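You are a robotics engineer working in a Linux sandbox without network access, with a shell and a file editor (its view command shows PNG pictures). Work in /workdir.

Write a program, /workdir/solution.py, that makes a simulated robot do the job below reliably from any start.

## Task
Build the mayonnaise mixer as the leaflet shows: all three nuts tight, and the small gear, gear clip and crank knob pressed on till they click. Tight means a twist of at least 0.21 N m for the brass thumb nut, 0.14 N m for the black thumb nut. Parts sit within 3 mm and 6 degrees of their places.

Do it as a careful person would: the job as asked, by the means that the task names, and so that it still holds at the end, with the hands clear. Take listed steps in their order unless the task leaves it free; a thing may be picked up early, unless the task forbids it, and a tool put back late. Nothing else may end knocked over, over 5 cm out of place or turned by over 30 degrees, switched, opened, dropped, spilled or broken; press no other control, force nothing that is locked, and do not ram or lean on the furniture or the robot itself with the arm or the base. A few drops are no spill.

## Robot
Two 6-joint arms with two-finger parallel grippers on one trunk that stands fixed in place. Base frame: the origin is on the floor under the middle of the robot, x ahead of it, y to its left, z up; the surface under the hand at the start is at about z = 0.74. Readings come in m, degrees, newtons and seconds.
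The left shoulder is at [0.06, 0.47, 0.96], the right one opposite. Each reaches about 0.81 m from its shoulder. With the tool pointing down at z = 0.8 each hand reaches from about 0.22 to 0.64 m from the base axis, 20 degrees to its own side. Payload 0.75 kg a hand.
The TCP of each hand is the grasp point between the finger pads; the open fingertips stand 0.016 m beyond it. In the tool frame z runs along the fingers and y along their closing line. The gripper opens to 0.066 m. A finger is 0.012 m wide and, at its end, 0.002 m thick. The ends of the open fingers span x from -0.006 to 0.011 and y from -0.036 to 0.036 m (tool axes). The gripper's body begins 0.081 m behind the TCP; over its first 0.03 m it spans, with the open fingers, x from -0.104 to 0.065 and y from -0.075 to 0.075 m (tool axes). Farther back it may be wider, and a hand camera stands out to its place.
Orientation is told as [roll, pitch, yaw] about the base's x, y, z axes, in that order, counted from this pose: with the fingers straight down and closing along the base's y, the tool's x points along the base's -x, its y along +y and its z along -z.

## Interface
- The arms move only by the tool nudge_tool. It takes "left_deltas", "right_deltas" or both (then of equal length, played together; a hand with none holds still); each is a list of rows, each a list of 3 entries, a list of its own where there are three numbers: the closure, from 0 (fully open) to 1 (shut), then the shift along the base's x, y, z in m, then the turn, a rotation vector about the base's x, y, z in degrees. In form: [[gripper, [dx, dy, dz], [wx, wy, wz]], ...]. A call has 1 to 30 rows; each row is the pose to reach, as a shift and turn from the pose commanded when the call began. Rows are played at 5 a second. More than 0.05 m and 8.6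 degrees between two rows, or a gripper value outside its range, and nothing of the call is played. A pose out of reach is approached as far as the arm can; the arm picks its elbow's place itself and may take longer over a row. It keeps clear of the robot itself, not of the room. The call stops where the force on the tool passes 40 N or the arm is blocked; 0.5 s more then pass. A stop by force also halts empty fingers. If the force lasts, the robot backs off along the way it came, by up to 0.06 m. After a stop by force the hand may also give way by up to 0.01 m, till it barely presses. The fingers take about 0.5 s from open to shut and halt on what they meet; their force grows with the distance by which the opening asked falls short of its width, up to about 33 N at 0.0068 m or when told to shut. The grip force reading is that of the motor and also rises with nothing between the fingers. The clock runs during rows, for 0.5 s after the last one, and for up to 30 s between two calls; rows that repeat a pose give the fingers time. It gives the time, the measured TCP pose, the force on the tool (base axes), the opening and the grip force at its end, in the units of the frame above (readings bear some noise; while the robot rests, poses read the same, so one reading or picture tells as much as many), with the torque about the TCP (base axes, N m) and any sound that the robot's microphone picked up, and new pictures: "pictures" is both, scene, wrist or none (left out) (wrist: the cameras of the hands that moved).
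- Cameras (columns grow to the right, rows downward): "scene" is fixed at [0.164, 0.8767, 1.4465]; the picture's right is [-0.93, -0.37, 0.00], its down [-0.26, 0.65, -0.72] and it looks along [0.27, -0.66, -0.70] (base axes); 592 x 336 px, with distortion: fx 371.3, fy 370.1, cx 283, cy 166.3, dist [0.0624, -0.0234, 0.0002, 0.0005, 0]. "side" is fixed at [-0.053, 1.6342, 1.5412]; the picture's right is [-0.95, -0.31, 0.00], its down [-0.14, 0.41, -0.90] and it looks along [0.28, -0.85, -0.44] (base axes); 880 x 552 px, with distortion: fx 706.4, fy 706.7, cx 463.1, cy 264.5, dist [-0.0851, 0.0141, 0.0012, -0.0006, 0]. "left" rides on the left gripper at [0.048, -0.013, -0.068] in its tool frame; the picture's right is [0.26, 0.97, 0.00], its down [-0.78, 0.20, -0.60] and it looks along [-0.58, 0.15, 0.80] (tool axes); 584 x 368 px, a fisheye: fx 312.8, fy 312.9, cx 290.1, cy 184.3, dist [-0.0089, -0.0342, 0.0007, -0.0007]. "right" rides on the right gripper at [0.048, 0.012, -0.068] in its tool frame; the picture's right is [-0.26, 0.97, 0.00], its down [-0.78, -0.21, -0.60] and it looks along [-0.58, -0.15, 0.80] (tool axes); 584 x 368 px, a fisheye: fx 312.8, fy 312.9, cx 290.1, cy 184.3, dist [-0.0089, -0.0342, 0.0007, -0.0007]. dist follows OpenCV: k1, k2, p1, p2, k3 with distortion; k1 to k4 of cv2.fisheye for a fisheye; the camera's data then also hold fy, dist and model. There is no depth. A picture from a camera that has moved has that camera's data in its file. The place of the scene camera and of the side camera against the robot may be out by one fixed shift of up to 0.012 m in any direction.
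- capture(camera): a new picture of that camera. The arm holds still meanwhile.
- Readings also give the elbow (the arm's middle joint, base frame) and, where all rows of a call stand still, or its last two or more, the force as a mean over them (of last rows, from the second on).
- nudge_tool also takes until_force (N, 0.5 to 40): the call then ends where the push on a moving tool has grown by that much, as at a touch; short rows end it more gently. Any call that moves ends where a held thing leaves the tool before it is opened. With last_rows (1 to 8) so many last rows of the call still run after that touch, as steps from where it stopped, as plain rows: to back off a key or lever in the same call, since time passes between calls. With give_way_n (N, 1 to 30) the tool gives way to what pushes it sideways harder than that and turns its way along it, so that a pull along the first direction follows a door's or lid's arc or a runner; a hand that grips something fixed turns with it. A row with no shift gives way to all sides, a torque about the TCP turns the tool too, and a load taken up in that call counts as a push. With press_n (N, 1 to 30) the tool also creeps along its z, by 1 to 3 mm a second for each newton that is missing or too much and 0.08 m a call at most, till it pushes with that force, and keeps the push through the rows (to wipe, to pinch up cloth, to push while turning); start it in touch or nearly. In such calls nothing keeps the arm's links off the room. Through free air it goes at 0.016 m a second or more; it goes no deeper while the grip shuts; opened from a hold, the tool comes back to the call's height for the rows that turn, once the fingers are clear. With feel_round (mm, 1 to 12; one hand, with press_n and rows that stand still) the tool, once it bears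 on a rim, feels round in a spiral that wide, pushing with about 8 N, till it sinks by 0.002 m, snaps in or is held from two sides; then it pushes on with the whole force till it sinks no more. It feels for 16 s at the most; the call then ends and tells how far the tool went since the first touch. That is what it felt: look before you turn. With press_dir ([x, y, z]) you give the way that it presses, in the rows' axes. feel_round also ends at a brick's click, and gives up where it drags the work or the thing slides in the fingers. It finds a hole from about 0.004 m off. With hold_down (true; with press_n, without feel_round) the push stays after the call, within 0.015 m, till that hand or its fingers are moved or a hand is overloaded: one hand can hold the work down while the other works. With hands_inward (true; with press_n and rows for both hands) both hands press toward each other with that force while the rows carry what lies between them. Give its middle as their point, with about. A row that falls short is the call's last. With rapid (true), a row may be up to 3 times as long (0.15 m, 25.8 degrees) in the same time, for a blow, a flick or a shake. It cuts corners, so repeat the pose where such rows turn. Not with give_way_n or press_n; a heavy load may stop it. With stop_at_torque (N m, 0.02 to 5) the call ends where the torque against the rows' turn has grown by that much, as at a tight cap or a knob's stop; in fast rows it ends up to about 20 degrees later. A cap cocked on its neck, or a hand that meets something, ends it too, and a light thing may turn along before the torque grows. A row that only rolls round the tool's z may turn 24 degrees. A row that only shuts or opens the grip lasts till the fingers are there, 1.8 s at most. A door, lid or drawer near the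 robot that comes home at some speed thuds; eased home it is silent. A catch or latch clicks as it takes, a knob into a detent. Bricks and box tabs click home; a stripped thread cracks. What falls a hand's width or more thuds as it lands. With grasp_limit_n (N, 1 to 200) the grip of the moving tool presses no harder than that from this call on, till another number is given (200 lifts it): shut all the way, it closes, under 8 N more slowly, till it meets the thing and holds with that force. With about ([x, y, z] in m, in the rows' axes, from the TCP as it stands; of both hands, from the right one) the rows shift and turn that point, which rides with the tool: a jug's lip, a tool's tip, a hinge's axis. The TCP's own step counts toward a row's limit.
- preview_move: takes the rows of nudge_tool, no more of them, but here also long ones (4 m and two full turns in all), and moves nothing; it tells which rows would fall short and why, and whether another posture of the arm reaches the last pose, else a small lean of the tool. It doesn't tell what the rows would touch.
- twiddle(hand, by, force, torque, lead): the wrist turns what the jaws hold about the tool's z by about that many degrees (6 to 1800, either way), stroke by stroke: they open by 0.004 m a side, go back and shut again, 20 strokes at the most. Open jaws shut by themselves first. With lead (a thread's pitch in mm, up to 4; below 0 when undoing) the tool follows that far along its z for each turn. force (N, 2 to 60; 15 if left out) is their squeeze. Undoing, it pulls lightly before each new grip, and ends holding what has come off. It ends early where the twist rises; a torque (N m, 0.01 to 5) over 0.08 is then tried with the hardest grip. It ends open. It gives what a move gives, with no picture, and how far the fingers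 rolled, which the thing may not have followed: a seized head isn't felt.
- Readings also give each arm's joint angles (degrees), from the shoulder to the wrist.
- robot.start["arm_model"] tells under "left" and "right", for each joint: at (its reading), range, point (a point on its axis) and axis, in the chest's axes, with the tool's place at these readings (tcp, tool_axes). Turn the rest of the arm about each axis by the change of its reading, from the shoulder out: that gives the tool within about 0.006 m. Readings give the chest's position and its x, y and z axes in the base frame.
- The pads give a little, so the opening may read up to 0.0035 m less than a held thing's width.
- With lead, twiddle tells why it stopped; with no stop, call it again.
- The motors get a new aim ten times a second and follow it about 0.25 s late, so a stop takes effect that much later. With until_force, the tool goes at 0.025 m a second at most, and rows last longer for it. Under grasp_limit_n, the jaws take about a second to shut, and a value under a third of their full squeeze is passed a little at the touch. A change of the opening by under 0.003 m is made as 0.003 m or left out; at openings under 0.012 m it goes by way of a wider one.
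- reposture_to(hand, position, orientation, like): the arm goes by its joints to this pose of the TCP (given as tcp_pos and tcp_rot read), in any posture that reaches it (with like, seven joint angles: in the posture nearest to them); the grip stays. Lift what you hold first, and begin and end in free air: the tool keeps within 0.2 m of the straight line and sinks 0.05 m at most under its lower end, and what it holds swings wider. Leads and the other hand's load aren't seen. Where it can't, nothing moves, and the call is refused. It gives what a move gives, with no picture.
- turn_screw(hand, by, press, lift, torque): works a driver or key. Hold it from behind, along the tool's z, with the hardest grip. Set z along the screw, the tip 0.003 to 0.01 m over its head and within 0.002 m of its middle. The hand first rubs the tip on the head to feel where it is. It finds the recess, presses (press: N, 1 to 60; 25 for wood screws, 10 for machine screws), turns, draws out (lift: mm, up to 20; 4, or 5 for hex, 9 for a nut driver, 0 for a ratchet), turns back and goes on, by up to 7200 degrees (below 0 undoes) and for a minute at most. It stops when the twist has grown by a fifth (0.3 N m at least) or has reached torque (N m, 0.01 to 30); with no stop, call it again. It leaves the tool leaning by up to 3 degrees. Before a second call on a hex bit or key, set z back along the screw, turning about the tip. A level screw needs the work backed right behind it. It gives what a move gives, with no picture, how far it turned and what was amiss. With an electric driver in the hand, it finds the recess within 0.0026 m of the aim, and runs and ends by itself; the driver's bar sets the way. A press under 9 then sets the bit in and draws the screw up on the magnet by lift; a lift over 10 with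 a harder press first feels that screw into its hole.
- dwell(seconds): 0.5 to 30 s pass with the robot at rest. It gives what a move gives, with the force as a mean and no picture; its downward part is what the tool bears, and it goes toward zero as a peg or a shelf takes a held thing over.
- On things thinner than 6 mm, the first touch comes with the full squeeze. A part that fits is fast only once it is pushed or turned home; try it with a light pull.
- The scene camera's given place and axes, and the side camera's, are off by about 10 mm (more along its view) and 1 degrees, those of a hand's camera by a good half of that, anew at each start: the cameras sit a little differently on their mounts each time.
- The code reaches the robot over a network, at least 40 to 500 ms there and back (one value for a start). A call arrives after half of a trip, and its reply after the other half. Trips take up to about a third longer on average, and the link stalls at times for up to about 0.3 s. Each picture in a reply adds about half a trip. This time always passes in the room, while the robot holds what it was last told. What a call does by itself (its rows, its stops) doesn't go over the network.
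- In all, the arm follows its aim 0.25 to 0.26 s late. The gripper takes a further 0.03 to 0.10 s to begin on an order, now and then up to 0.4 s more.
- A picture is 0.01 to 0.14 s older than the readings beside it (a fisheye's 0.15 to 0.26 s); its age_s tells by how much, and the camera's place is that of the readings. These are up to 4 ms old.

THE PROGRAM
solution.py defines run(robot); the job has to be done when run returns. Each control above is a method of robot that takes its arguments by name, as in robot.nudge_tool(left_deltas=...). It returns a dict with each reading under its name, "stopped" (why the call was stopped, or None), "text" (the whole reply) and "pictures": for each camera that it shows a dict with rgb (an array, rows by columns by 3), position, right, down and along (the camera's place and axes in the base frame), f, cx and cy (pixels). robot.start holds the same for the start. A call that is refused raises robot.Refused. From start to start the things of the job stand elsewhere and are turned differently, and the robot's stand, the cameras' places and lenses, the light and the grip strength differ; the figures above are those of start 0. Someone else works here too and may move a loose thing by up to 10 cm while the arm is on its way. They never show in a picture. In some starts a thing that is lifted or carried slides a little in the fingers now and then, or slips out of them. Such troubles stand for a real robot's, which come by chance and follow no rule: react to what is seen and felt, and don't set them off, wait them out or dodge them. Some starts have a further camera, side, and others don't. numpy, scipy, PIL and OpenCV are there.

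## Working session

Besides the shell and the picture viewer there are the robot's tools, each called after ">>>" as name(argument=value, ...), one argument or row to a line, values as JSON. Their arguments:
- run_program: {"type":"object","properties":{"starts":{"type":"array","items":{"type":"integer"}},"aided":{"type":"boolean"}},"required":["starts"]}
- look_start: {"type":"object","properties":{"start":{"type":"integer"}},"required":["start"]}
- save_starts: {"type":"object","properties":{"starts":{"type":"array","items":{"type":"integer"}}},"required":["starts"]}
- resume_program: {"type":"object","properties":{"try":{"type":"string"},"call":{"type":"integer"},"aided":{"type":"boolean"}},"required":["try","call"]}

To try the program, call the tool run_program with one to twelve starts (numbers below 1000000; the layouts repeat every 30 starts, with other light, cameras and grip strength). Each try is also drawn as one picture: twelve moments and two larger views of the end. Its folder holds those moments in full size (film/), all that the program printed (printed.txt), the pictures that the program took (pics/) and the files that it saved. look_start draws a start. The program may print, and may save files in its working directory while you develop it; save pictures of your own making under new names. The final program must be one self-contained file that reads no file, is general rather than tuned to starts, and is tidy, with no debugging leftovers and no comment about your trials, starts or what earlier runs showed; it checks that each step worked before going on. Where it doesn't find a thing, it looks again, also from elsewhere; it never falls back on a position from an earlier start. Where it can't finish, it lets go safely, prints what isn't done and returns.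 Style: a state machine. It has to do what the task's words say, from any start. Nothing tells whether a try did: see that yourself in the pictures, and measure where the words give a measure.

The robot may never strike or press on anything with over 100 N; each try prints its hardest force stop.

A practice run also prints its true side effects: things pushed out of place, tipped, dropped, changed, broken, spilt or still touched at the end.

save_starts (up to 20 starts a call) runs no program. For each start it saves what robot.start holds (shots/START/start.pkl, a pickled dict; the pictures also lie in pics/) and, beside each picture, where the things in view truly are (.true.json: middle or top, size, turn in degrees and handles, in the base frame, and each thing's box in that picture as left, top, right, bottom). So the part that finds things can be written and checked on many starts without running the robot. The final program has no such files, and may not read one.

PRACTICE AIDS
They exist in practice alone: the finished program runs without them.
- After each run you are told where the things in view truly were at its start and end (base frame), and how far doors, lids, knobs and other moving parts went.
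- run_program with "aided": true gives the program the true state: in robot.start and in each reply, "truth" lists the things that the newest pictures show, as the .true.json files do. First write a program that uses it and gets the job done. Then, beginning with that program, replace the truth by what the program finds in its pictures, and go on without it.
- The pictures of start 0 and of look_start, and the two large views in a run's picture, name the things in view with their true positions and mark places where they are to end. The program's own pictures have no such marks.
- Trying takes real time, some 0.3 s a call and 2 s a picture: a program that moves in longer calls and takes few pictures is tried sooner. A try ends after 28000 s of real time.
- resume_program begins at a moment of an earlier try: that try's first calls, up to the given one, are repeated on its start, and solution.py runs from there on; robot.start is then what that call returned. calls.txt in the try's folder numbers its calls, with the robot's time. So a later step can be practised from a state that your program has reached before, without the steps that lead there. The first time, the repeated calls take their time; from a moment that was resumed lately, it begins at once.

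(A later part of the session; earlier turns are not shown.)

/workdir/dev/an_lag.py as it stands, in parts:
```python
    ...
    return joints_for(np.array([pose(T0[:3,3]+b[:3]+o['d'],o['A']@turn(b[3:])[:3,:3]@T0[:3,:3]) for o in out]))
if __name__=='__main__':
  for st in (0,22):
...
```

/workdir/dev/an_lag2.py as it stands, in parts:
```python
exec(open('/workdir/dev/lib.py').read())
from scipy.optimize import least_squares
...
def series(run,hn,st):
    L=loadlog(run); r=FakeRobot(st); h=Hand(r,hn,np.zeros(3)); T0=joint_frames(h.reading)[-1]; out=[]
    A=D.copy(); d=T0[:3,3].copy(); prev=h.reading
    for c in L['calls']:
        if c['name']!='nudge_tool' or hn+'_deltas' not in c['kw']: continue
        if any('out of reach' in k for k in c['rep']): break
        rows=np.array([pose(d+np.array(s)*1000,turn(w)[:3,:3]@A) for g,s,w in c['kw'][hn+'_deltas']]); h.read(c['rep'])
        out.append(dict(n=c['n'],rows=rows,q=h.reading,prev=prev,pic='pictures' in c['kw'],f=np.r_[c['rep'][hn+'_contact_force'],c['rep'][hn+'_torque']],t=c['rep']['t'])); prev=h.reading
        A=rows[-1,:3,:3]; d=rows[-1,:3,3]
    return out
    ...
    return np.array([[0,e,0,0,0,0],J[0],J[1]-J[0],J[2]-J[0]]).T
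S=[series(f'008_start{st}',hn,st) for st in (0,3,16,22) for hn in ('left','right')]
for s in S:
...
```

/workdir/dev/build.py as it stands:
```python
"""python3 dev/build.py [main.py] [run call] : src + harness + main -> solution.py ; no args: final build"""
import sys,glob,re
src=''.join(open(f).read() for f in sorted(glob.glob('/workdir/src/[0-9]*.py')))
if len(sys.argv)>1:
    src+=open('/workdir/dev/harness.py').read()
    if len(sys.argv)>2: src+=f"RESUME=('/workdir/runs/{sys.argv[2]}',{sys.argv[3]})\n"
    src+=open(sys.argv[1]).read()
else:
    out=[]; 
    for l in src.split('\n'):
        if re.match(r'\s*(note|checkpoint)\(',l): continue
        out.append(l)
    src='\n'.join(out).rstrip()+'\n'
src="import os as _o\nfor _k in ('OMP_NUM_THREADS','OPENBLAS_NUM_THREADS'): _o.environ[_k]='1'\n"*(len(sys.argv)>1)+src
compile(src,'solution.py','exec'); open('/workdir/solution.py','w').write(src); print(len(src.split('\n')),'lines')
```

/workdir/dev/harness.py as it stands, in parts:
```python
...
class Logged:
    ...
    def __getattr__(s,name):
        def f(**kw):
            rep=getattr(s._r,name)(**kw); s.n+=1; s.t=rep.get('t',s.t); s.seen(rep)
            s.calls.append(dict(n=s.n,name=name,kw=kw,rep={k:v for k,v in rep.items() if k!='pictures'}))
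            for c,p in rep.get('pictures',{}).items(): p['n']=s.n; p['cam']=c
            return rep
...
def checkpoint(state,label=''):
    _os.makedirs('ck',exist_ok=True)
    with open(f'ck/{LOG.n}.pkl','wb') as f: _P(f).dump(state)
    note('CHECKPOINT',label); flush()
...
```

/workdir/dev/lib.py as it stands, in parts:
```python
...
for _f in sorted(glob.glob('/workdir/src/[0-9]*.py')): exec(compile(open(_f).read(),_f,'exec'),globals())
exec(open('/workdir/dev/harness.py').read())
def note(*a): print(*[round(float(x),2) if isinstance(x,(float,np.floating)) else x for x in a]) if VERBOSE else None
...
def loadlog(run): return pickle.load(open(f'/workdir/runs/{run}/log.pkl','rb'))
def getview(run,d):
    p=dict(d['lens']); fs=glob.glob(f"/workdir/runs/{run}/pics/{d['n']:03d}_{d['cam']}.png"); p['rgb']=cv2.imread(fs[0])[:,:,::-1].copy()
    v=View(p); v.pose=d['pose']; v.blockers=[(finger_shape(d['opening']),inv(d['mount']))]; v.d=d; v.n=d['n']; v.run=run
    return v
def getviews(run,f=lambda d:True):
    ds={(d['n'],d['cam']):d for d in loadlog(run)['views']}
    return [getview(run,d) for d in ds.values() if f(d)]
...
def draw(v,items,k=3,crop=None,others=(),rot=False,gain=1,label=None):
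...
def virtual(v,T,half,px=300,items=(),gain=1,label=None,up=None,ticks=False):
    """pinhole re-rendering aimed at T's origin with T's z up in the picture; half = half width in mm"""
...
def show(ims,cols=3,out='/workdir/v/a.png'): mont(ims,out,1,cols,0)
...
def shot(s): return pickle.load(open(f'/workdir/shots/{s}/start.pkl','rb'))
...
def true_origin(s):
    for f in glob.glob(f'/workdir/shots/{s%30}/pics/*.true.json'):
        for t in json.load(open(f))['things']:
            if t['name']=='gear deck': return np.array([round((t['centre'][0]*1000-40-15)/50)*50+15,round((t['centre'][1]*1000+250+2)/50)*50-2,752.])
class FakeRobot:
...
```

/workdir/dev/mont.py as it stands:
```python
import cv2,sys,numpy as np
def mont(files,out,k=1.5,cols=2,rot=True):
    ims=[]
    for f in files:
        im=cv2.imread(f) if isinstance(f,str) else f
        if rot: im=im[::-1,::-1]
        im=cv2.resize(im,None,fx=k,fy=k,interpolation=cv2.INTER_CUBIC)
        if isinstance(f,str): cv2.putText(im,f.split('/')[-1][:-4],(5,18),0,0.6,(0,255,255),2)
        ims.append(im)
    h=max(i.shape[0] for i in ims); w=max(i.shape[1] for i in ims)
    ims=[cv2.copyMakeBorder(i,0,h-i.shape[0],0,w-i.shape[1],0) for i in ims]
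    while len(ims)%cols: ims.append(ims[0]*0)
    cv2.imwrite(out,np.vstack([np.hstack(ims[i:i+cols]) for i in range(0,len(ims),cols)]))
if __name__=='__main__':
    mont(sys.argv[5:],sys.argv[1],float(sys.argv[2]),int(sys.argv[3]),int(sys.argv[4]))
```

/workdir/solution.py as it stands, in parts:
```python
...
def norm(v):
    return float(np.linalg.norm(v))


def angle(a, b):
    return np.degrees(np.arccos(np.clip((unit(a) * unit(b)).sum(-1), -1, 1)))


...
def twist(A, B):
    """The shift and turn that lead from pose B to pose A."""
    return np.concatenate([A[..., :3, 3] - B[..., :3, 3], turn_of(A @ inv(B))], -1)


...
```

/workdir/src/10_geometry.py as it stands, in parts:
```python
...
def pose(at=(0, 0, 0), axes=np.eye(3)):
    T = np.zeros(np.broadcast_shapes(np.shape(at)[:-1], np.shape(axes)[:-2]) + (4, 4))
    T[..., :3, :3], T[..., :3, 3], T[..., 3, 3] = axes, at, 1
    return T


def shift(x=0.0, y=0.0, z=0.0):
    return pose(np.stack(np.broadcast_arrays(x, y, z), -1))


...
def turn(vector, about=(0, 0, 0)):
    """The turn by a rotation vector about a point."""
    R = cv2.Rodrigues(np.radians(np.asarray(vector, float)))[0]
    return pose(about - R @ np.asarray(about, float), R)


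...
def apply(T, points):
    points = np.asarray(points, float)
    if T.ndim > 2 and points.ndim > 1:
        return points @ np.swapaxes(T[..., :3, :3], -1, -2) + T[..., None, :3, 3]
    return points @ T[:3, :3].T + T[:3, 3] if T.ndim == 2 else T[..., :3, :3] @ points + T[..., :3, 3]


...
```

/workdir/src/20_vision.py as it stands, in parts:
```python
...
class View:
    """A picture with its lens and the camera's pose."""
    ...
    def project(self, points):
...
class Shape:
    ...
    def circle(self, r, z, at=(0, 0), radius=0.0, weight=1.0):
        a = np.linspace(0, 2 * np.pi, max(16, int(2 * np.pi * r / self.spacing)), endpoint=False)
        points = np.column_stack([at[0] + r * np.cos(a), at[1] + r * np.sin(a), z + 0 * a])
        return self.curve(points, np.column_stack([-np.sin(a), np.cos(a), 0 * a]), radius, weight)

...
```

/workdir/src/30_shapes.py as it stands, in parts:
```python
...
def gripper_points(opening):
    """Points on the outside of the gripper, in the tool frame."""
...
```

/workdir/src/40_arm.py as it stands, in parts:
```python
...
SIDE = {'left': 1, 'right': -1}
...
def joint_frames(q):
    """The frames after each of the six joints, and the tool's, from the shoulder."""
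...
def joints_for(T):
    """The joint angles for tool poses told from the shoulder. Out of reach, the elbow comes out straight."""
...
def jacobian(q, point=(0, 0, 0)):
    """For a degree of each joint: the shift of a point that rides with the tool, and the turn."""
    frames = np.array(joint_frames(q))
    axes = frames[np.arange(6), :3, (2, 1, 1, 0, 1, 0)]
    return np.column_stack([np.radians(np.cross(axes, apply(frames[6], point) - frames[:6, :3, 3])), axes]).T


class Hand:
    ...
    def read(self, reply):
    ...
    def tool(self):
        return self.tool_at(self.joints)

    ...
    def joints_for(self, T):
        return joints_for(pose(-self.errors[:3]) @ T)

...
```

```bash
cd /workdir && python3 - <<'E'
exec(open('/workdir/dev/lib.py').read())
r=shot(0); v=View(r['pictures']['side']); im=draw(v,[],1.5,gain=1.6)
for x in (0,100,200):
  for y in (-200,0,200):
    P=np.array([[x,y,z] for z in range(700,1401,100)]); uv=v.project(P)*1.5
    if y==0:
      for u,p in zip(uv,P): cv2.circle(im,tuple(u.astype(int)),2,(0,255,255),-1); cv2.putText(im,f'{x},{p[2]}',tuple(u.astype(int)),0,.35,(0,255,255))
cv2.imwrite('v/a.png',im)
for st in (0,3,16,22):
    L=loadlog(f'008_start{st}'); R=FakeRobot(st); H={n:Hand(R,n,np.zeros(3)) for n in SIDE}
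    for c in L['calls']:
        for k,t in c['rep'].items():
            if 'out of reach' in k and 'body' in t:
                h=H[k.split()[0]]; h.read(c['rep']); P=apply(h.tool,gripper_points(66)); w=apply(h.tool,[0,0,-200]); i=P[:,0].argmin()
                print(st,c['n'],h.name,'tcp',h.tool[:3,3].round(),'wrist',w.round(),'minx',P[i].round(),gripper_points(66)[i].round(),t[-28:])
E
```

```text
0 14 left tcp [292.  90. 821.] wrist [154. 135. 959.] minx [108. 158. 920.] [  45.  -45. -210.]  by 0.014 m and 2.0 degrees)
0 124 right tcp [ 258. -144.  844.] wrist [ 109. -115.  975.] minx [  66. -156.  950.] [ -45.  -45. -210.]  by 0.006 m and 6.0 degrees)
0 137 right tcp [ 265. -258.  825.] wrist [ 141. -180.  962.] minx [  90. -167.  923.] [  45.   45. -210.]  by 0.003 m and 4.0 degrees)
3 19 left tcp [251. 142. 868.] wrist [ 90.  59. 954.] minx [ 48. 106. 943.] [  45.  -45. -210.]  by 0.006 m and 1.0 degrees)
3 20 left tcp [251. 141. 867.] wrist [ 90.  59. 953.] minx [ 47. 106. 941.] [  45.  -45. -210.]  by 0.004 m and 3.0 degrees)
3 27 left tcp [254. 239. 818.] wrist [156. 138. 960.] minx [112. 109. 924.] [  45.  -45. -210.]  by 0.014 m and 2.0 degrees)
3 131 right tcp [ 286. -152.  844.] wrist [ 135. -121.  972.] minx [ 93. -93. 932.] [  45.  -45. -210.]  by 0.004 m and 6.0 degrees)
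3 141 right tcp [ 306. -220.  847.] wrist [ 125. -180.  923.] minx [  89. -208.  878.] [ -45.  -45. -210.]  by 0.008 m and 7.0 degrees)
16 13 left tcp [239.  67. 846.] wrist [111.  22. 993.] minx [ 58.  12. 958.] [  45.  -45. -210.]  by 0.016 m and 3.0 degrees)
16 14 left tcp [268. 105. 870.] wrist [117. 203. 957.] minx [ 68. 177. 924.] [ -45.  -45. -210.] t by 0.04 m and 7.0 degrees)
16 15 left tcp [261.  32. 828.] wrist [166. -81. 964.] minx [ 117. -101.  927.] [  45.   45. -210.]  by 0.009 m and 1.0 degrees)
16 29 left tcp [274. 236. 849.] wrist [125. 147. 949.] minx [ 84. 137. 900.] [  45.  -45. -210.]  by 0.002 m and 5.0 degrees)
16 117 right tcp [220. -24. 820.] wrist [ 271.  -93. 1000.] minx [ 165. -115.  890.] [ 65.  75. -81.]  by 0.005 m and 2.0 degrees)
16 120 right tcp [261. -67. 821.] wrist [122. -40. 963.] minx [ 75. -18. 926.] [  45.   45. -210.]  by 0.017 m and 1.0 degrees)
16 121 right tcp [261. -67. 821.] wrist [122. -40. 963.] minx [ 75. -18. 925.] [  45.   45. -210.]  by 0.004 m and 3.0 degrees)
16 127 right tcp [ 256. -164.  832.] wrist [ 122. -112.  970.] minx [  71. -101.  932.] [  45.   45. -210.]  by 0.004 m and 4.0 degrees)
22 15 left tcp [279. -34. 813.] wrist [140. -81. 949.] minx [ 87. -71. 913.] [  45.   45. -210.]  by 0.004 m and 0.0 degrees)
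22 27 left tcp [258.  98. 849.] wrist [161. -33. 964.] minx [103. -31. 936.] [  45.  -45. -210.]  by 0.027 m and 4.0 degrees)
22 28 left tcp [283. 170. 874.] wrist [130. 280. 943.] minx [ 84. 257. 904.] [ -45.  -45. -210.]  by 0.026 m and 4.0 degrees)
22 36 left tcp [301. 208. 820.] wrist [146. 192. 946.] minx [100. 179. 903.] [  45.   45. -210.]  by 0.008 m and 3.0 degrees)
22 110 right tcp [291. -42. 858.] wrist [121.  15. 947.] minx [ 80. -24. 915.] [  45.   45. -210.]  by 0.033 m and 3.0 degrees)
```

View /workdir/v/a.png

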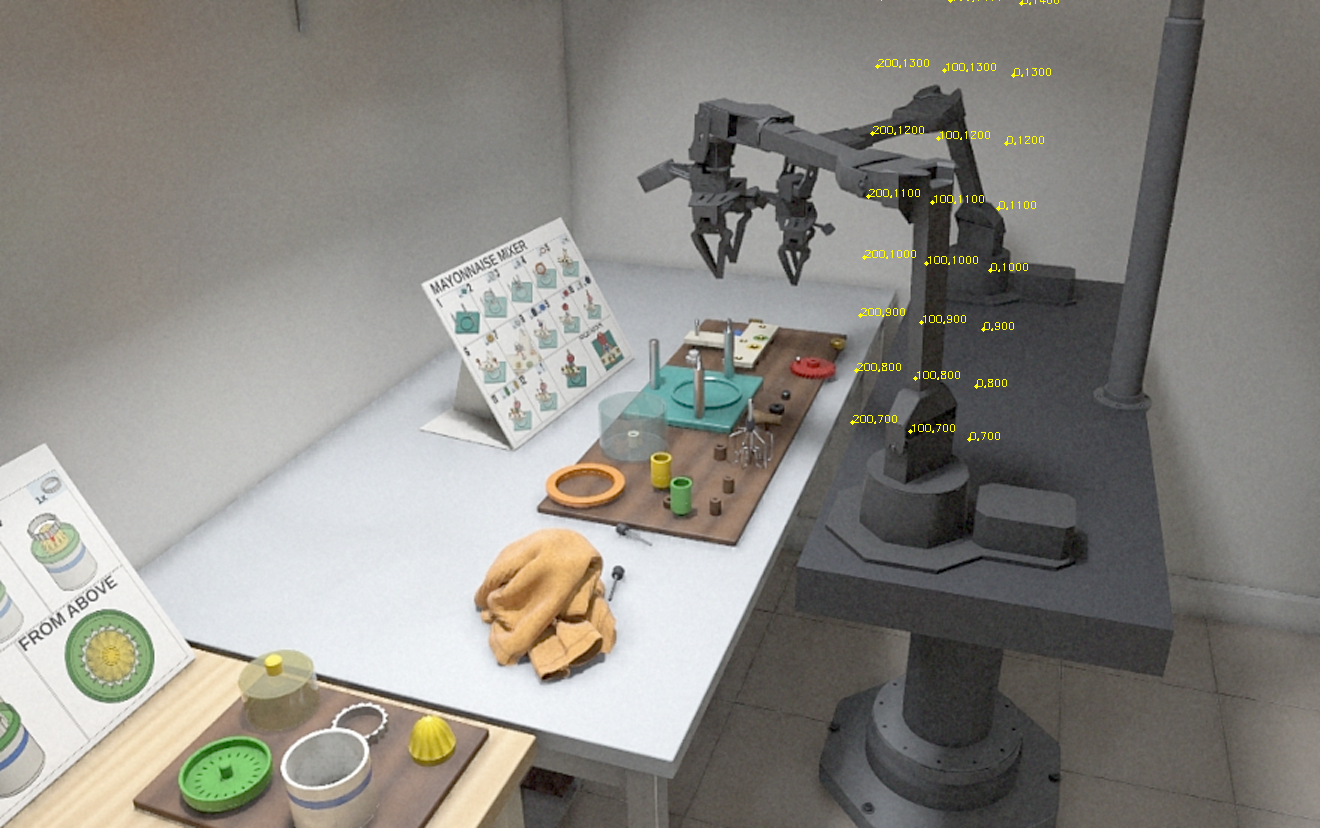

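```bash
cd /workdir && cat > dev/an_lag2.py <<'E'
exec(open('/workdir/dev/lib.py').read())
from scipy.optimize import least_squares
def series(run,hn,st):
    L=loadlog(run); r=FakeRobot(st); h=Hand(r,hn,np.zeros(3)); segs=[[]]; T=joint_frames(h.reading)[-1]; prev=h.reading; base=T
    A=np.eye(3); d=np.zeros(3)
    for c in L['calls']:
        if c['name']!='nudge_tool' or hn+'_deltas' not in c['kw']: continue
        h.read(c['rep'])
        if any('out of reach' in k for k in c['rep']) or c['rep']['stopped'] or 'press_n' in c['kw']:
            segs.append([]); A=np.eye(3); d=np.zeros(3); prev=h.reading; base=joint_frames(h.reading)[-1]; continue
        rows=np.array([pose(base[:3,3]+d+np.array(s)*1000,turn(w)[:3,:3]@A@base[:3,:3]) for g,s,w in c['kw'][hn+'_deltas']])
        segs[-1].append(dict(st=st,hn=hn,n=c['n'],rows=rows,q=h.reading,prev=prev,pic='pictures' in c['kw'],f=np.r_[c['rep'][hn+'_contact_force'],c['rep'][hn+'_torque']],t=c['rep']['t'])); prev=h.reading
        g,s,w=c['kw'][hn+'_deltas'][-1]; A=turn(w)[:3,:3]@A; d=d+np.array(s)*1000
    return [s for s in segs if len(s)>=8]
def grav(q):
    F=joint_frames(q); J=[jacobian(q,p)[2] for p in ((0,0,-200),(0,0,-100),(50,0,-200))]
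    e=np.radians(np.cross(F[1][:3,1],F[2][:3,3])[2])
    return np.array([[0,e,0,0,0,0],J[0],J[1]-J[0],J[2]-J[0]]).T
RUN=sys.argv[1]; STS=[int(a) for a in sys.argv[2:]]
S=[s for st in STS for hn in ('left','right') for s in series(f'{RUN}_start{st}',hn,st)]
for s in S:
    last=None
    for o in s:
        Q=joints_for(shift(z=9)@o['rows']); full=np.vstack([last if last is not None else o['prev'],Q]); last=Q[-1]
        sd=np.zeros(6); sp=np.zeros(6)
        for j in range(6):
            x=full[::-1,j]-full[-1,j]; k=np.flatnonzero(np.abs(x)>[1,2.5,1.5,1,1,1][j])
            if len(k): sd[j]=-np.sign(x[k[0]]) if np.all(x[:k[0]]*np.sign(x[k[0]])>-0.05) else 0
            sp[j]=np.abs(np.diff(full[:,j]))[-5:].max()
        o['s']=sd*(o['q'][2]>24); o['g']=grav(o['q']); o['sp']=sp
O=[(i,o) for i,s in enumerate(S) for o in s]; print(len(S),len(O))
I=np.array([i for i,o in O]); R=np.array([o['rows'][-1] for i,o in O]); Q=np.array([o['q'] for i,o in O]); SD=np.array([o['s'] for i,o in O]); G=np.array([o['g'] for i,o in O]); SP=np.array([o['sp'] for i,o in O])
def model(x):
    m=x[:4]; g=G@np.r_[m[0],1,m[1],m[2]]
    return g*x[4:10]+SD*(x[10:16]+x[16:22]*np.abs(g)),g
def lagof(x):
    b=x[22:].reshape(-1,6)[I]; return joints_for(pose(R[:,:3,3]+b[:,:3],R[:,:3,:3]@Rotation.from_rotvec(b[:,3:],degrees=True).as_matrix()))-Q
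W=np.array([.1,.2,.2,.15,.15,.15])
def res(x): return (lagof(x)-model(x)[0])*(SD!=0)/W
x0=np.r_[.7,1,0,0,np.ones(6)*.1,np.ones(6)*.2,np.zeros(6),np.tile([0,0,9,0,0,0],len(S))]
f=least_squares(lambda x:np.r_[res(x).ravel(),.03*(x-x0)],x0,loss='soft_l1',max_nfev=40); x=f.x
np.set_printoptions(precision=3)
print('mass',x[:3],'\nsag',x[4:10],'\nb',x[10:16],'\nc',x[16:22])
r=res(x)*W; g=model(x)[1]
for j in range(6):
    k=SD[:,j]!=0; print(j,k.sum(),'g range',np.percentile(g[k,j],[5,95]),'res sd',r[k,j].std().round(2),'mad',(1.48*np.median(np.abs(r[k,j]))).round(2),'slow',(r[:,j]*SD[:,j])[k&(SP[:,j]<2)].mean().round(2),r[k&(SP[:,j]<2),j].std().round(2),'fast',(r[:,j]*SD[:,j])[k&(SP[:,j]>4)].mean().round(2))
lag=lagof(x); sag=g*x[4:10]; half=x[10:16]+x[16:22]*np.abs(g)
np.set_printoptions(precision=2)
for k,(i,o) in enumerate(O):
    if (o['st']==0 and (51<=o['n']<=60 or 80<=o['n']<=96)) or (o['st']==3 and 86<=o['n']<=95): print(o['n'],len(o['rows']),'dcmd',(lag[k]+Q[k]-lag[k-1]-Q[k-1]),'dq',Q[k]-o['prev'],'lag',((lag-sag))[k].round(1),Q[k][2].round())
E
python3 dev/an_lag2.py 008 0 3 16 22
```

```text
26 632
mass [ 0.262  0.397 -0.008] 
sag [ 0.1    0.132  0.096  0.688  0.436 15.625] 
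b [0.296 0.072 0.18  0.093 0.158 0.277] 
c [  0.      0.073   0.057   0.201  -0.225 -13.668]
0 347 g range [0. 0.] res sd 0.13 mad 0.11 slow -0.0 0.13 fast -0.0
1 365 g range [-11.234  -4.246] res sd 0.22 mad 0.2 slow -0.05 0.18 fast 0.01
2 374 g range [-5.405 -2.423] res sd 0.4 mad 0.25 slow -0.03 0.33 fast 0.07
3 374 g range [-0.463  0.449] res sd 0.2 mad 0.15 slow -0.02 0.18 fast 0.04
4 382 g range [-0.221  0.509] res sd 0.25 mad 0.2 slow -0.02 0.22 fast 0.12
5 355 g range [-0.005  0.005] res sd 0.25 mad 0.22 slow -0.08 0.27 fast 0.09
51 16 dcmd [-77.67 -26.08  -0.07  24.42 -21.78 -22.98] dq [-76.84 -23.78  -0.27  24.11 -20.86 -23.36] lag [-0.3 -1.   0.3  0.1 -0.5  0. ] 67.0
52 2 dcmd [-0.82  1.75  3.2  -0.67 -4.15 -0.99] dq [-0.68  0.27  2.51 -0.42 -3.92 -0.72] lag [-0.4  0.5  1.  -0.2 -0.7 -0.2] 69.0
53 1 dcmd [-0.    0.    0.01 -0.33 -0.37 -0.01] dq [-0.04  0.03  0.44 -0.42 -0.91  0.01] lag [-0.4  0.5  0.5 -0.1 -0.2 -0.3] 70.0
54 1 dcmd [ 0.   -0.    0.    0.39  0.    0.02] dq [-0.02 -0.02  0.06  0.17  0.18 -0.03] lag [-0.3  0.5  0.5  0.1 -0.3 -0.2] 70.0
55 1 dcmd [ 0.    0.    0.01  0.   -0.29 -0.  ] dq [-0.01  0.03 -0.01 -0.    0.03 -0.  ] lag [-0.3  0.5  0.5  0.1 -0.7 -0.2] 70.0
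56 1 dcmd [ 0.    0.    0.01  0.06 -0.31  0.  ] dq [-0.04  0.02  0.17  0.25 -0.84 -0.2 ] lag [-0.3  0.4  0.3 -0.1 -0.1 -0. ] 70.0
57 1 dcmd [-0.   -0.   -0.01 -0.33  0.56 -0.02] dq [-0.09 -0.01  0.15 -0.04  0.43 -0.09] lag [-0.2  0.5  0.2 -0.3  0.   0.1] 70.0
58 1 dcmd [ 0.5   0.37 -1.79 -0.01  1.07  0.33] dq [ 0.    0.03 -0.86 -0.09  0.78  0.03] lag [ 0.3  0.8 -0.7 -0.3  0.3  0.4] 69.0
59 1 dcmd [ 0.    0.   -0.    0.45 -0.    0.03] dq [ 0.02  0.   -0.3   0.35  0.32  0.08] lag [ 0.3  0.8 -0.4 -0.2 -0.   0.3] 69.0
60 1 dcmd [-0.   -0.   -0.   -0.39  0.07 -0.02] dq [ 0.01  0.01 -0.05 -0.41  0.06  0.09] lag [ 0.3  0.8 -0.4 -0.1 -0.   0.2] 69.0
80 3 dcmd [ 0.81 -0.35  6.23 -1.72 -5.82  0.72] dq [ 0.07  0.08  5.5  -1.61 -5.71  0.09] lag [ 0.4  0.4  0.2 -0.1  0.2  0.3] 65.0
81 1 dcmd [ 0.3  -1.26 -1.28 -0.09  0.69  0.49] dq [ 0.38 -0.17 -0.47 -0.07  0.71  0.51] lag [ 0.3 -0.7 -0.7 -0.1  0.2  0.3] 65.0
82 1 dcmd [-0.    0.    0.01 -0.18 -0.49 -0.01] dq [ 0.03 -0.01 -0.5  -0.05  0.01  0.03] lag [ 0.3 -0.7 -0.1 -0.3 -0.3  0.3] 64.0
83 1 dcmd [-0.55  1.32  1.4   0.31 -0.45 -0.28] dq [-0.01 -0.03  0.85  0.15 -0.74 -0.13] lag [-0.3  0.6  0.4 -0.1 -0.   0.1] 65.0
84 1 dcmd [ 0.   -0.   -0.01 -0.58  0.32  0.26] dq [-0.01  0.09  0.11 -0.53  0.41  0.1 ] lag [-0.3  0.6  0.3 -0.2 -0.1  0.3] 65.0
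85 1 dcmd [ 0.    0.    0.02  0.43 -0.75  0.02] dq [ 0.01  0.02  0.05  0.29 -0.65  0.02] lag [-0.3  0.5  0.3 -0.  -0.2  0.3] 65.0
86 1 dcmd [-0.   -0.   -0.01 -0.35  0.34 -0.02] dq [-0.02  0.    0.03 -0.16 -0.05  0.  ] lag [-0.3  0.5  0.2 -0.2  0.2  0.2] 65.0
87 1 dcmd [ 0.   -0.   -0.    0.32  0.11  0.02] dq [-0.    0.03  0.   -0.03  0.07  0.1 ] lag [-0.3  0.5  0.2  0.1  0.2  0.2] 65.0
88 1 dcmd [ 0.   -0.    0.    0.12 -0.    0.01] dq [-0.01  0.02 -0.01  0.02  0.01  0.04] lag [-0.3  0.5  0.2  0.3  0.2  0.1] 65.0
90 19 dcmd [  3.42  16.8  -38.2   -2.1   25.43 129.72] dq [  2.84  16.76 -37.96  -1.66  25.86 129.43] lag [ 0.3  0.7 -0.  -0.2 -0.3  0.4] 27.0
91 3 dcmd [ -1.14 -10.43  22.42   1.99 -17.62  -0.4 ] dq [ -0.34  -9.04  22.05   1.54 -17.74   0.12] lag [-0.5 -0.8  0.4  0.3 -0.1 -0.1] 49.0
92 1 dcmd [-0.    0.    0.   -0.67 -0.16 -0.03] dq [-0.04 -0.14  0.37 -0.36 -0.26 -0.02] lag [-0.4 -0.6 -0.  -0.  -0.  -0.1] 50.0
93 1 dcmd [ 0.    0.    0.01  0.   -0.26 -0.  ] dq [-0.04 -0.06 -0.01  0.   -0.16 -0.07] lag [-0.4 -0.6  0.  -0.  -0.1 -0.1] 50.0
94 1 dcmd [ 0.    0.    0.    0.33 -0.07  0.02] dq [-0.09 -0.16  0.42  0.31 -0.72 -0.05] lag [-0.3 -0.4 -0.4 -0.   0.5  0. ] 50.0
95 1 dcmd [-0.   -0.   -0.01  0.    0.5  -0.  ] dq [-0.02 -0.04 -0.27  0.1   1.14  0.04] lag [-0.3 -0.4 -0.1 -0.1 -0.1 -0. ] 50.0
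96 1 dcmd [ 0.    0.    0.03 -0.   -0.85  0.  ] dq [-0.01  0.   -0.11 -0.08 -0.51  0.  ] lag [-0.3 -0.4 -0.  -0.  -0.5 -0. ] 50.0
86 6 dcmd [ -3.68  15.75 -32.18   2.53  17.64 -34.72] dq [ -3.2   12.76 -28.35   2.38  15.76 -33.98] lag [-0.3  2.6 -3.9  0.1  1.7 -0.4] 16.0
87 3 dcmd [  0.97  -9.81  21.84  -2.16 -13.5   -0.44] dq [  0.34  -6.52  17.46  -1.76 -11.46  -0.78] lag [ 0.3 -0.7  0.5 -0.3 -0.3 -0. ] 33.0
88 1 dcmd [ 0.01  0.   -0.02  0.56  0.33  0.32] dq [ 0.1  -0.38  0.87  0.15 -0.1   0.  ] lag [ 0.2 -0.3 -0.4  0.1  0.1  0.3] 34.0
89 1 dcmd [ 0.   -0.    0.03 -0.31 -0.75  0.06] dq [ 0.03 -0.29  0.5  -0.1  -1.11 -0.01] lag [ 0.2 -0.1 -0.9 -0.1  0.5  0.4] 35.0
90 1 dcmd [ 0.    0.   -0.02 -0.06  0.49  0.08] dq [ 0.02 -0.18  0.23  0.1   0.61 -0.01] lag [ 0.1  0.1 -1.1 -0.3  0.4  0.5] 35.0
91 1 dcmd [ 0.    0.    0.03 -0.2  -0.78  0.08] dq [ 0.05  0.   -0.07 -0.3  -0.96  0.05] lag [ 0.1  0.1 -1.1 -0.2  0.6  0.5] 35.0
92 1 dcmd [ 0.    0.   -0.02 -0.01  0.75  0.09] dq [-0.02 -0.07 -0.34 -0.09  1.17  0.26] lag [ 0.1  0.2 -0.7 -0.1  0.1  0.3] 34.0
93 1 dcmd [ 0.    2.25 -1.6   0.29  0.45  0.19] dq [ 0.02  0.8  -0.72  0.07 -0.06  0.01] lag [ 0.1  1.6 -1.6  0.1  0.7  0.5] 34.0
94 1 dcmd [ 0.    0.   -0.   -0.    0.15 -0.  ] dq [ 0.02  0.88 -1.28  0.19  1.05  0.19] lag [ 0.1  0.8 -0.3 -0.1 -0.3  0.3] 32.0
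95 1 dcmd [-0.   -1.79  0.72 -0.42 -0.43 -0.03] dq [-0.03 -0.35  0.37 -0.2  -0.86  0.01] lag [ 0.1 -0.7  0.  -0.3  0.2  0.3] 33.0
```

```bash
cd /workdir && sed -n '/^def main/,$p' runs/007_start0/solution.py | head -40; cat > dev/t.py <<'E'
exec(open('/workdir/dev/lib.py').read())
L=loadlog('008_start0'); h=Hand(FakeRobot(0),'left',np.zeros(3)); prev=None
for c in L['calls']:
    if c['name']!='nudge_tool' or 'left_deltas' not in c['kw']: continue
    h.read(c['rep']); T=h.tool
    if 52<=c['n']<=60 or 91<=c['n']<=96:
        g,s,w=c['kw']['left_deltas'][-1]; print(c['n'],c['rep']['t'],'cmd',np.r_[np.array(s)*1000,w],'got',twist(T,prev),c['rep']['left_contact_force'],c['rep']['left_joint angles'])
    prev=T
E
python3 dev/t.py
```

```text
def main(g,robot):
    rng=np.random.default_rng(1); H=('left','right'); SG={'left':1,'right':-1}
    for h in H: g.move(h,[0.33,SG[h]*0.3,1.08],rpy(0,0,0))
    for pi,(x,y,z,tilt) in enumerate(((0.4,0.45,1.0,0),(0.42,0.14,0.97,0),(0.55,0.16,0.97,25))):
        q={}
        for h in H:
            p=np.array([x,SG[h]*y,z]); R=radial(h,p,tilt); g.move(h,p,R); q[h]=ik(h,p,R)
        if pi==1:
            for i in range(4): g.call('dwell',seconds=2); g.log[-1]['tag']='dwell'
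        for d in list(np.arange(0.25,2.1,0.25))+list(np.arange(1.75,-2.1,-0.25))+list(np.arange(-1.75,0.1,0.25)):
            both(g,[{h:fk(h,q[h]+np.radians(d)*np.array([.6,.7,1,1,1.5,1])) for h in H}]*2); g.log[-1]['tag']=f'stair{pi}'
        for i in range(8):
            e=np.radians(rng.normal(0,0.25,6))
            amp=np.radians([0.8,1.0,-1.6,1.6,2.4,-1.5])
            path=[{h:fk(h,q[h]+e+amp*a*(-1)**(j//2)) for h in H} for j,a in enumerate(np.repeat(np.linspace(1,0,7),2))]
            both(g,path); g.log[-1]['tag']=f'dither{pi}'
52 226.7 cmd [ -6.17  -7.39 -31.95  -0.01   1.03   0.09] got [ -3.1   -7.3  -15.41  -1.11  -0.57  -0.07] [2.0, -0.1, 3.2] [42.6, 32.1, 0.0, 69.4, -2.4, 78.6, -81.1]
53 227.6 cmd [ 0.11 -1.69 -0.08 -0.48 -0.03  0.06] got [-0.39 -2.1  -2.59 -0.6  -0.03 -0.  ] [1.0, -1.0, 2.4] [42.6, 32.1, 0.0, 69.8, -2.0, 77.7, -81.1]
54 228.4 cmd [ 0.93  0.99  0.05  0.28 -0.26 -0.09] got [-0.4   0.91 -0.1   0.28  0.05 -0.02] [-3.3, 3.4, 0.3] [42.6, 32.1, 0.0, 69.9, -2.2, 77.9, -81.1]
55 229.3 cmd [ 0.71 -0.67 -0.02 -0.19 -0.2  -0.01] got [-0.08 -0.01 -0.19  0.03  0.03 -0.  ] [-1.2, 2.8, 0.6] [42.6, 32.1, 0.0, 69.8, -2.2, 77.9, -81.1]
56 230.2 cmd [ 0.89 -0.57 -0.02 -0.16 -0.25 -0.02] got [ 1.9  -1.09 -1.   -0.27 -0.64  0.08] [1.9, -1.7, 1.6] [42.6, 32.1, 0.0, 70.0, -2.4, 77.1, -80.9]
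57 231.1 cmd [-2.16  0.46 -0.    0.13  0.62  0.1 ] got [-2.2   0.8  -0.72  0.36  0.44  0.03] [-1.4, 1.7, 0.6] [42.7, 32.2, 0.0, 70.2, -2.4, 77.5, -80.8]
58 232.0 cmd [ 5.9   0.59  5.98 -0.23 -0.25  0.22] got [ 0.71 -1.01  4.11 -0.09  0.02  0.02] [-7.6, 6.3, -1.8] [42.7, 32.2, 0.0, 69.3, -2.3, 78.3, -80.8]
59 232.9 cmd [ 1.07  1.15  0.06  0.33 -0.3  -0.1 ] got [ 1.1   0.8   1.6   0.27 -0.22 -0.12] [-8.1, 8.1, -0.9] [42.7, 32.2, 0.0, 69.0, -2.6, 78.6, -80.9]
60 233.8 cmd [-1.1  -0.81 -0.05 -0.23  0.31  0.09] got [-0.91 -0.99  0.1  -0.28  0.29 -0.  ] [-6.1, 5.3, -0.7] [42.7, 32.2, 0.0, 69.0, -2.2, 78.7, -81.0]
91 269.1 cmd [ -5.27  -0.38 -15.69  -2.56  -5.4   -0.88] got [ -0.69   3.68 -27.31  -2.23  -4.44  -0.68] [12.7, -10.8, 1.3] [45.0, 42.5, 0.0, 49.2, -1.9, 88.2, -87.0]
92 270.1 cmd [-1.28 -2.03 -0.07 -0.58  0.37  0.02] got [-1.41 -0.88 -0.69 -0.27  0.24 -0.02] [10.5, -9.2, -0.2] [45.0, 42.3, 0.0, 49.6, -1.6, 88.0, -87.0]
93 271.0 cmd [ 0.61 -0.62 -0.   -0.18 -0.18 -0.01] got [ 0.2  -0.7   0.69 -0.17 -0.17  0.03] [6.0, -5.0, -1.5] [45.0, 42.3, 0.0, 49.6, -1.6, 87.8, -86.9]
94 271.9 cmd [ 0.99  0.66  0.03  0.19 -0.28 -0.01] got [ 0.9  -0.6  -0.59 -0.11 -0.54 -0.07] [11.5, -11.2, 1.0] [45.1, 42.1, 0.0, 50.0, -1.9, 87.1, -86.9]
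95 272.8 cmd [-1.18  1.2  -0.01  0.34  0.34  0.02] got [-2.    2.18  1.8   0.66  0.51 -0.03] [-2.7, 4.5, -3.2] [45.2, 42.1, 0.0, 49.7, -2.0, 88.2, -86.9]
96 273.7 cmd [ 2.02 -2.05 -0.   -0.59 -0.58 -0.03] got [ 1.3  -1.79  0.6  -0.5  -0.38 -0.02] [-1.1, 1.1, -2.0] [45.2, 42.1, 0.0, 49.6, -1.9, 87.7, -86.9]
```

```bash
cd /workdir
cat > dev/closeups.py <<'E'
exec(open('/workdir/dev/lib.py').read())
def close(name,sts=(0,3,16,22),run='008'):
    out=[]
    for st in sts:
        O=true_origin(st); L=loadlog(f'{run}_start{st}'); tr={c['n']:c['rep'].get('truth',[]) for c in L['calls']}
        for v in getviews(f'{run}_start{st}',lambda d:isinstance(d['tag'],tuple) and d['tag'][0]==name):
            ts=[t for t in tr[v.n] if t['name']==name]
            if not ts: continue
            t=min(ts,key=lambda t:norm(np.array(t['centre'])*1000-O-v.d['tag'][1])); v.t=t; v.c=np.array(t['centre'])*1000-O; v.st=st; out.append(v)
    return out
if __name__=='__main__':
    ims=[]; px=int(sys.argv[1]); cols=int(sys.argv[2])
    for a in sys.argv[3:]:
        name,half,*sel=a.split(':'); V=close(name.replace('_',' '))
        if sel: V=[V[int(i)] for i in sel[0].split(',')]
        ims+=[virtual(v,pose(v.c),float(half),px,gain=1.4,label=f'{v.st}/{v.n} t{v.t["tilt"]} e{90-angle(v.pose[:3,3]-v.c,Z):.0f}',ticks=True) for v in V]
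    show(ims,cols); print(len(ims))
E
python3 dev/closeups.py 300 5 small_gear:24:0,1,2,3,8,9,10,11,12,13 brass_thumb_nut:24:0,1,2,4,5,6,24,25,26,27
```

```text
Traceback (most recent call last):
  File "/workdir/dev/closeups.py", line 14, in <module>
    name,half,*sel=a.split(':'); V=close(name.replace('_',' '))
                                   ~~~~~^^^^^^^^^^^^^^^^^^^^^^^
  File "/workdir/dev/closeups.py", line 6, in close
    for v in getviews(f'{run}_start{st}',lambda d:isinstance(d['tag'],tuple) and d['tag'][0]==name):
             ~~~~~~~~^^^^^^^^^^^^^^^^^^^^^^^^^^^^^^^^^^^^^^^^^^^^^^^^^^^^^^^^^^^^^^^^^^^^^^^^^^^^^^
  File "<string>", line 16, in getviews
  File "<string>", line 11, in getview
IndexError: list index out of range
```

```bash
cd /workdir && ls runs/008_start0/pics | grep png | tr '\n' ' '; python3 - <<'E'
import pickle
L=pickle.load(open('/workdir/runs/008_start0/log.pkl','rb'))
print([(d['n'],d['cam'][0]) for d in L['views']][::2]); print([(c['n'],c['name']) for c in L['calls'] if c['name']!='nudge_tool'])
E
sed -n '58,64p' runs/008_start0/calls.txt; tail -2 runs/008_start0/calls.txt
```

```text
000_left.png 000_right.png 000_scene.png 000_side.png 002_left.png 004_left.png 006_left.png 007_left.png 009_left.png 010_left.png 012_left.png 013_left.png 015_left.png 016_left.png 018_left.png 019_left.png 021_left.png 022_left.png 024_left.png 026_left.png 030_left.png 031_left.png 033_left.png 034_left.png 038_left.png 041_left.png 042_left.png 044_left.png 045_left.png 049_left.png 050_left.png 051_left.png 054_left.png 056_left.png 057_left.png 059_left.png 060_left.png 063_left.png 064_left.png 066_left.png 069_left.png 070_left.png 071_left.png 073_left.png 074_left.png 075_left.png 088_left.png 092_left.png 100_left.png 106_left.png 118_left.png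 126_left.png 129_right.png 131_right.png 132_right.png 134_right.png 135_right.png 136_right.png 137_right.png 138_right.png 140_right.png 141_right.png 142_right.png 143_right.png 144_right.png 146_right.png 147_right.png 148_right.png 149_right.png 150_right.png 152_right.png 153_right.png 154_right.png 157_right.png 158_right.png 159_right.png 160_right.png 161_right.png 162_right.png 164_right.png 165_right.png 166_right.png 167_right.png 168_right.png 170_right.png 171_right.png 172_right.png 173_right.png 174_right.png 177_right.png 178_right.png 179_right.png 180_right.png 182_right.png 192_right.png 204_right.png 215_right.png 220_right.png 230_right.png 241_right.png [(2, 'l'), (3, 'l'), (4, 'l'), (5, 'l'), (6, 'l'), (7, 'l'), (8, 'l'), (9, 'l'), (10, 'l'), (11, 'l'), (12, 'l'), (14, 'l'), (16, 'l'), (19, 'l'), (21, 'l'), (24, 'l'), (27, 'l'), (29, 'l'), (32, 'l'), (35, 'l'), (37, 'l'), (39, 'l'), (42, 'l'), (45, 'l'), (47, 'l'), (49, 'l'), (61, 'l'), (72, 'l'), (89, 'l'), (99, 'r'), (101, 'r'), (102, 'r'), (103, 'r'), (104, 'r'), (105, 'r'), (106, 'r'), (107, 'r'), (108, 'r'), (109, 'r'), (110, 'r'), (112, 'r'), (114, 'r'), (116, 'r'), (118, 'r'), (120, 'r'), (123, 'r'), (125, 'r'), (127, 'r'), (129, 'r'), (131, 'r'), (133, 'r'), (135, 'r'), (137, 'r'), (140, 'r'), (142, 'r'), (153, 'r'), (175, 'r'), (189, 'r')]
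[(61, 'capture'), (65, 'capture'), (72, 'capture'), (78, 'capture'), (89, 'capture'), (97, 'capture'), (153, 'capture'), (164, 'capture'), (175, 'capture'), (180, 'capture'), (189, 'capture'), (200, 'capture')]
58 232.0 s nudge_tool
59 232.9 s nudge_tool
60 233.8 s nudge_tool
61 234.1 s capture
62 237.8 s nudge_tool
63 238.8 s nudge_tool
64 239.7 s nudge_tool
200 540.0 s capture
201 544.0 s nudge_tool
```

```bash
cd /workdir && python3 - <<'E'
import pickle,glob,os
for st in (0,3,16,22):
    r=f'/workdir/runs/008_start{st}'; L=pickle.load(open(r+'/log.pkl','rb')); os.makedirs(r+'/my',exist_ok=True)
    keys=list(dict.fromkeys((d['n'],d['cam']) for d in L['views'])); fs=[f for f in sorted(glob.glob(r+'/pics/*.png')) if '/000_' not in f]
    print(len(keys),len(fs))
    for (n,c),f in zip(keys,fs): assert c in f; os.link(f,f'{r}/my/{n:03d}_{c}.png')
s=open('/workdir/dev/harness.py').read()
s=s.replace("p['n']=s.n; p['cam']=c","p['n']=s.n; p['cam']=c; _os.makedirs('my',exist_ok=True); cv2.imwrite(f'my/{s.n:03d}_{c}.png',p['rgb'][:,:,::-1],[cv2.IMWRITE_PNG_COMPRESSION,1])")
open('/workdir/dev/harness.py','w').write(s)
s=open('/workdir/dev/lib.py').read().replace("/pics/{d['n']","/my/{d['n']"); open('/workdir/dev/lib.py','w').write(s)
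E
df -h /workdir | tail -1; du -sh runs; python3 dev/closeups.py 300 5 small_gear:24:0,1,2,3,8,9,10,11,12,13 brass_thumb_nut:24:0,1,2,4,5,6,24,25,26,27
```

```text
96 96
96 96
96 96
68 68
/dev/vda        252G  1.9G   80G   3% /
338M	runsTraceback (most recent call last):
  File "/workdir/dev/closeups.py", line 15, in <module>
    if sel: V=[V[int(i)] for i in sel[0].split(',')]
               ~^^^^^^^^
IndexError: list index out of range
```

```bash
cd /workdir && sed -i 's/for i in sel\[0\].split(.,.)\]/for i in sel[0].split(",") if int(i)<len(V)]/' dev/closeups.py && python3 dev/closeups.py 300 5 small_gear:24:0,1,2,3,8,9,10,11,5,6 brass_thumb_nut:24:0,1,2,4,5,6,9,10,17,18
```

```text
20
```

View /workdir/v/a.png

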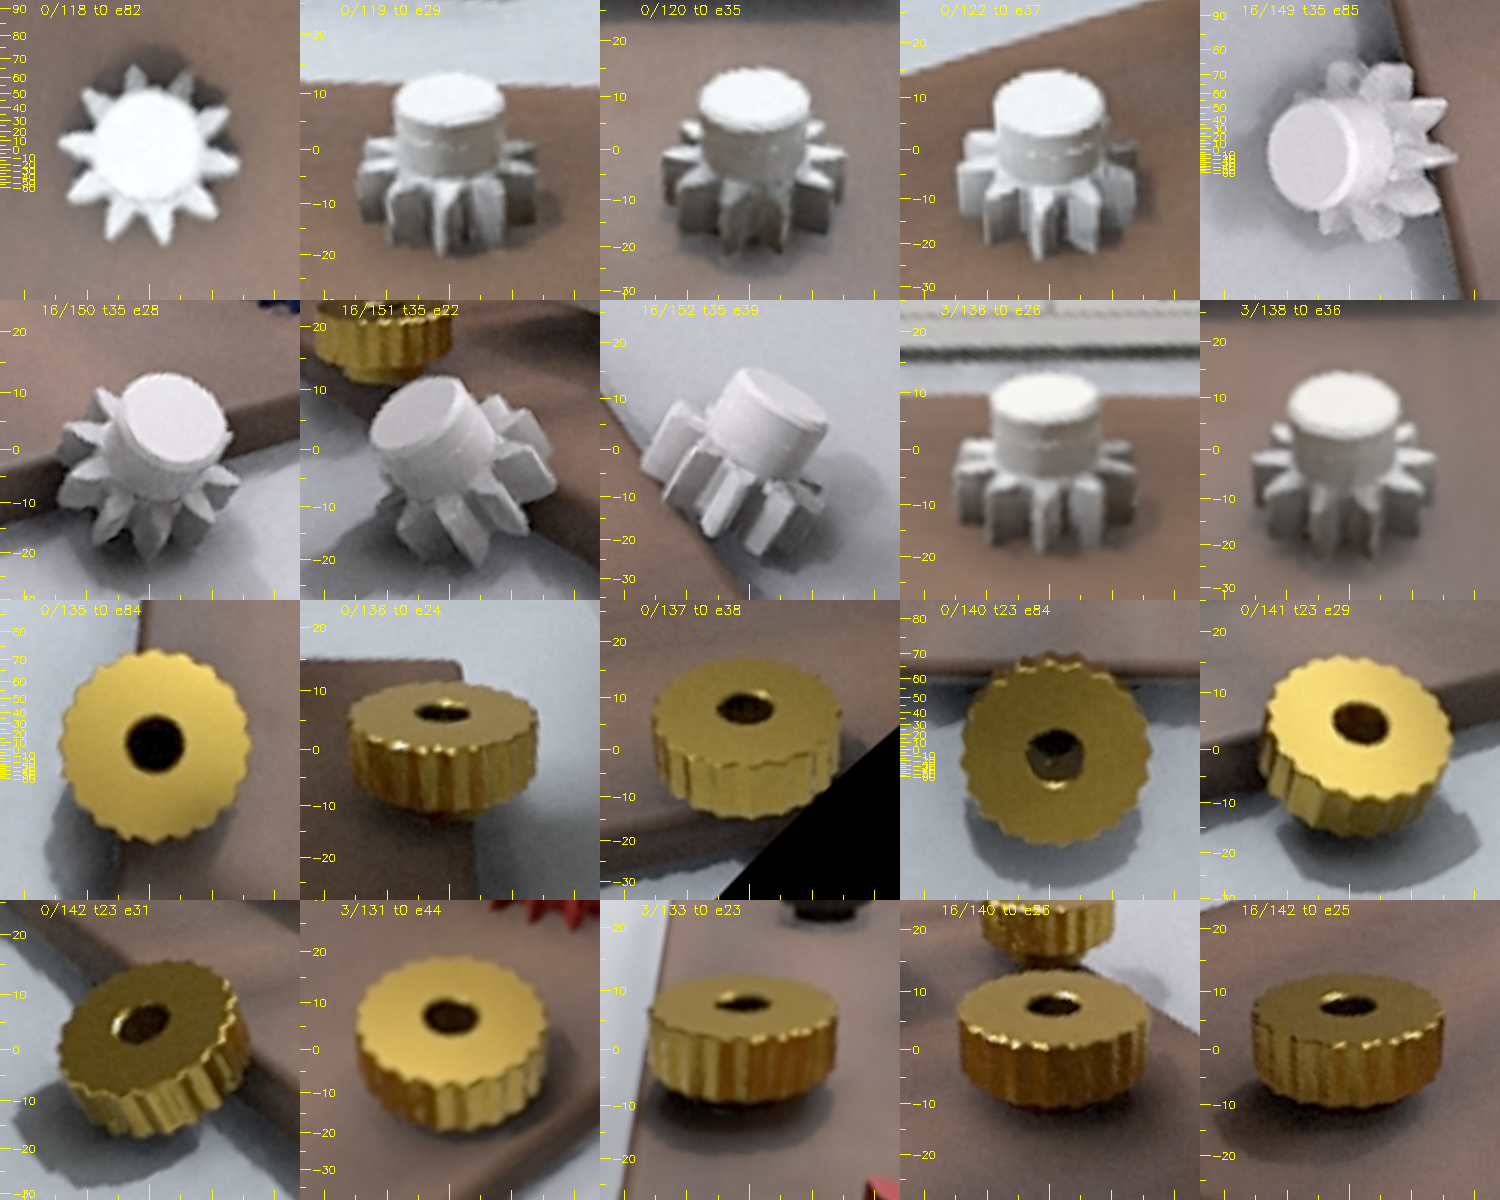

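```bash
cd /workdir && python3 dev/closeups.py 300 5 gear_clip:20:0,1,2,5,9 black_thumb_nut:22:0,1,2,5,9 crank_knob:36:0,1,2,3,5,6,8,9,10,11 middle_gear:30:0,4,5,8,9
```

```text
25
```

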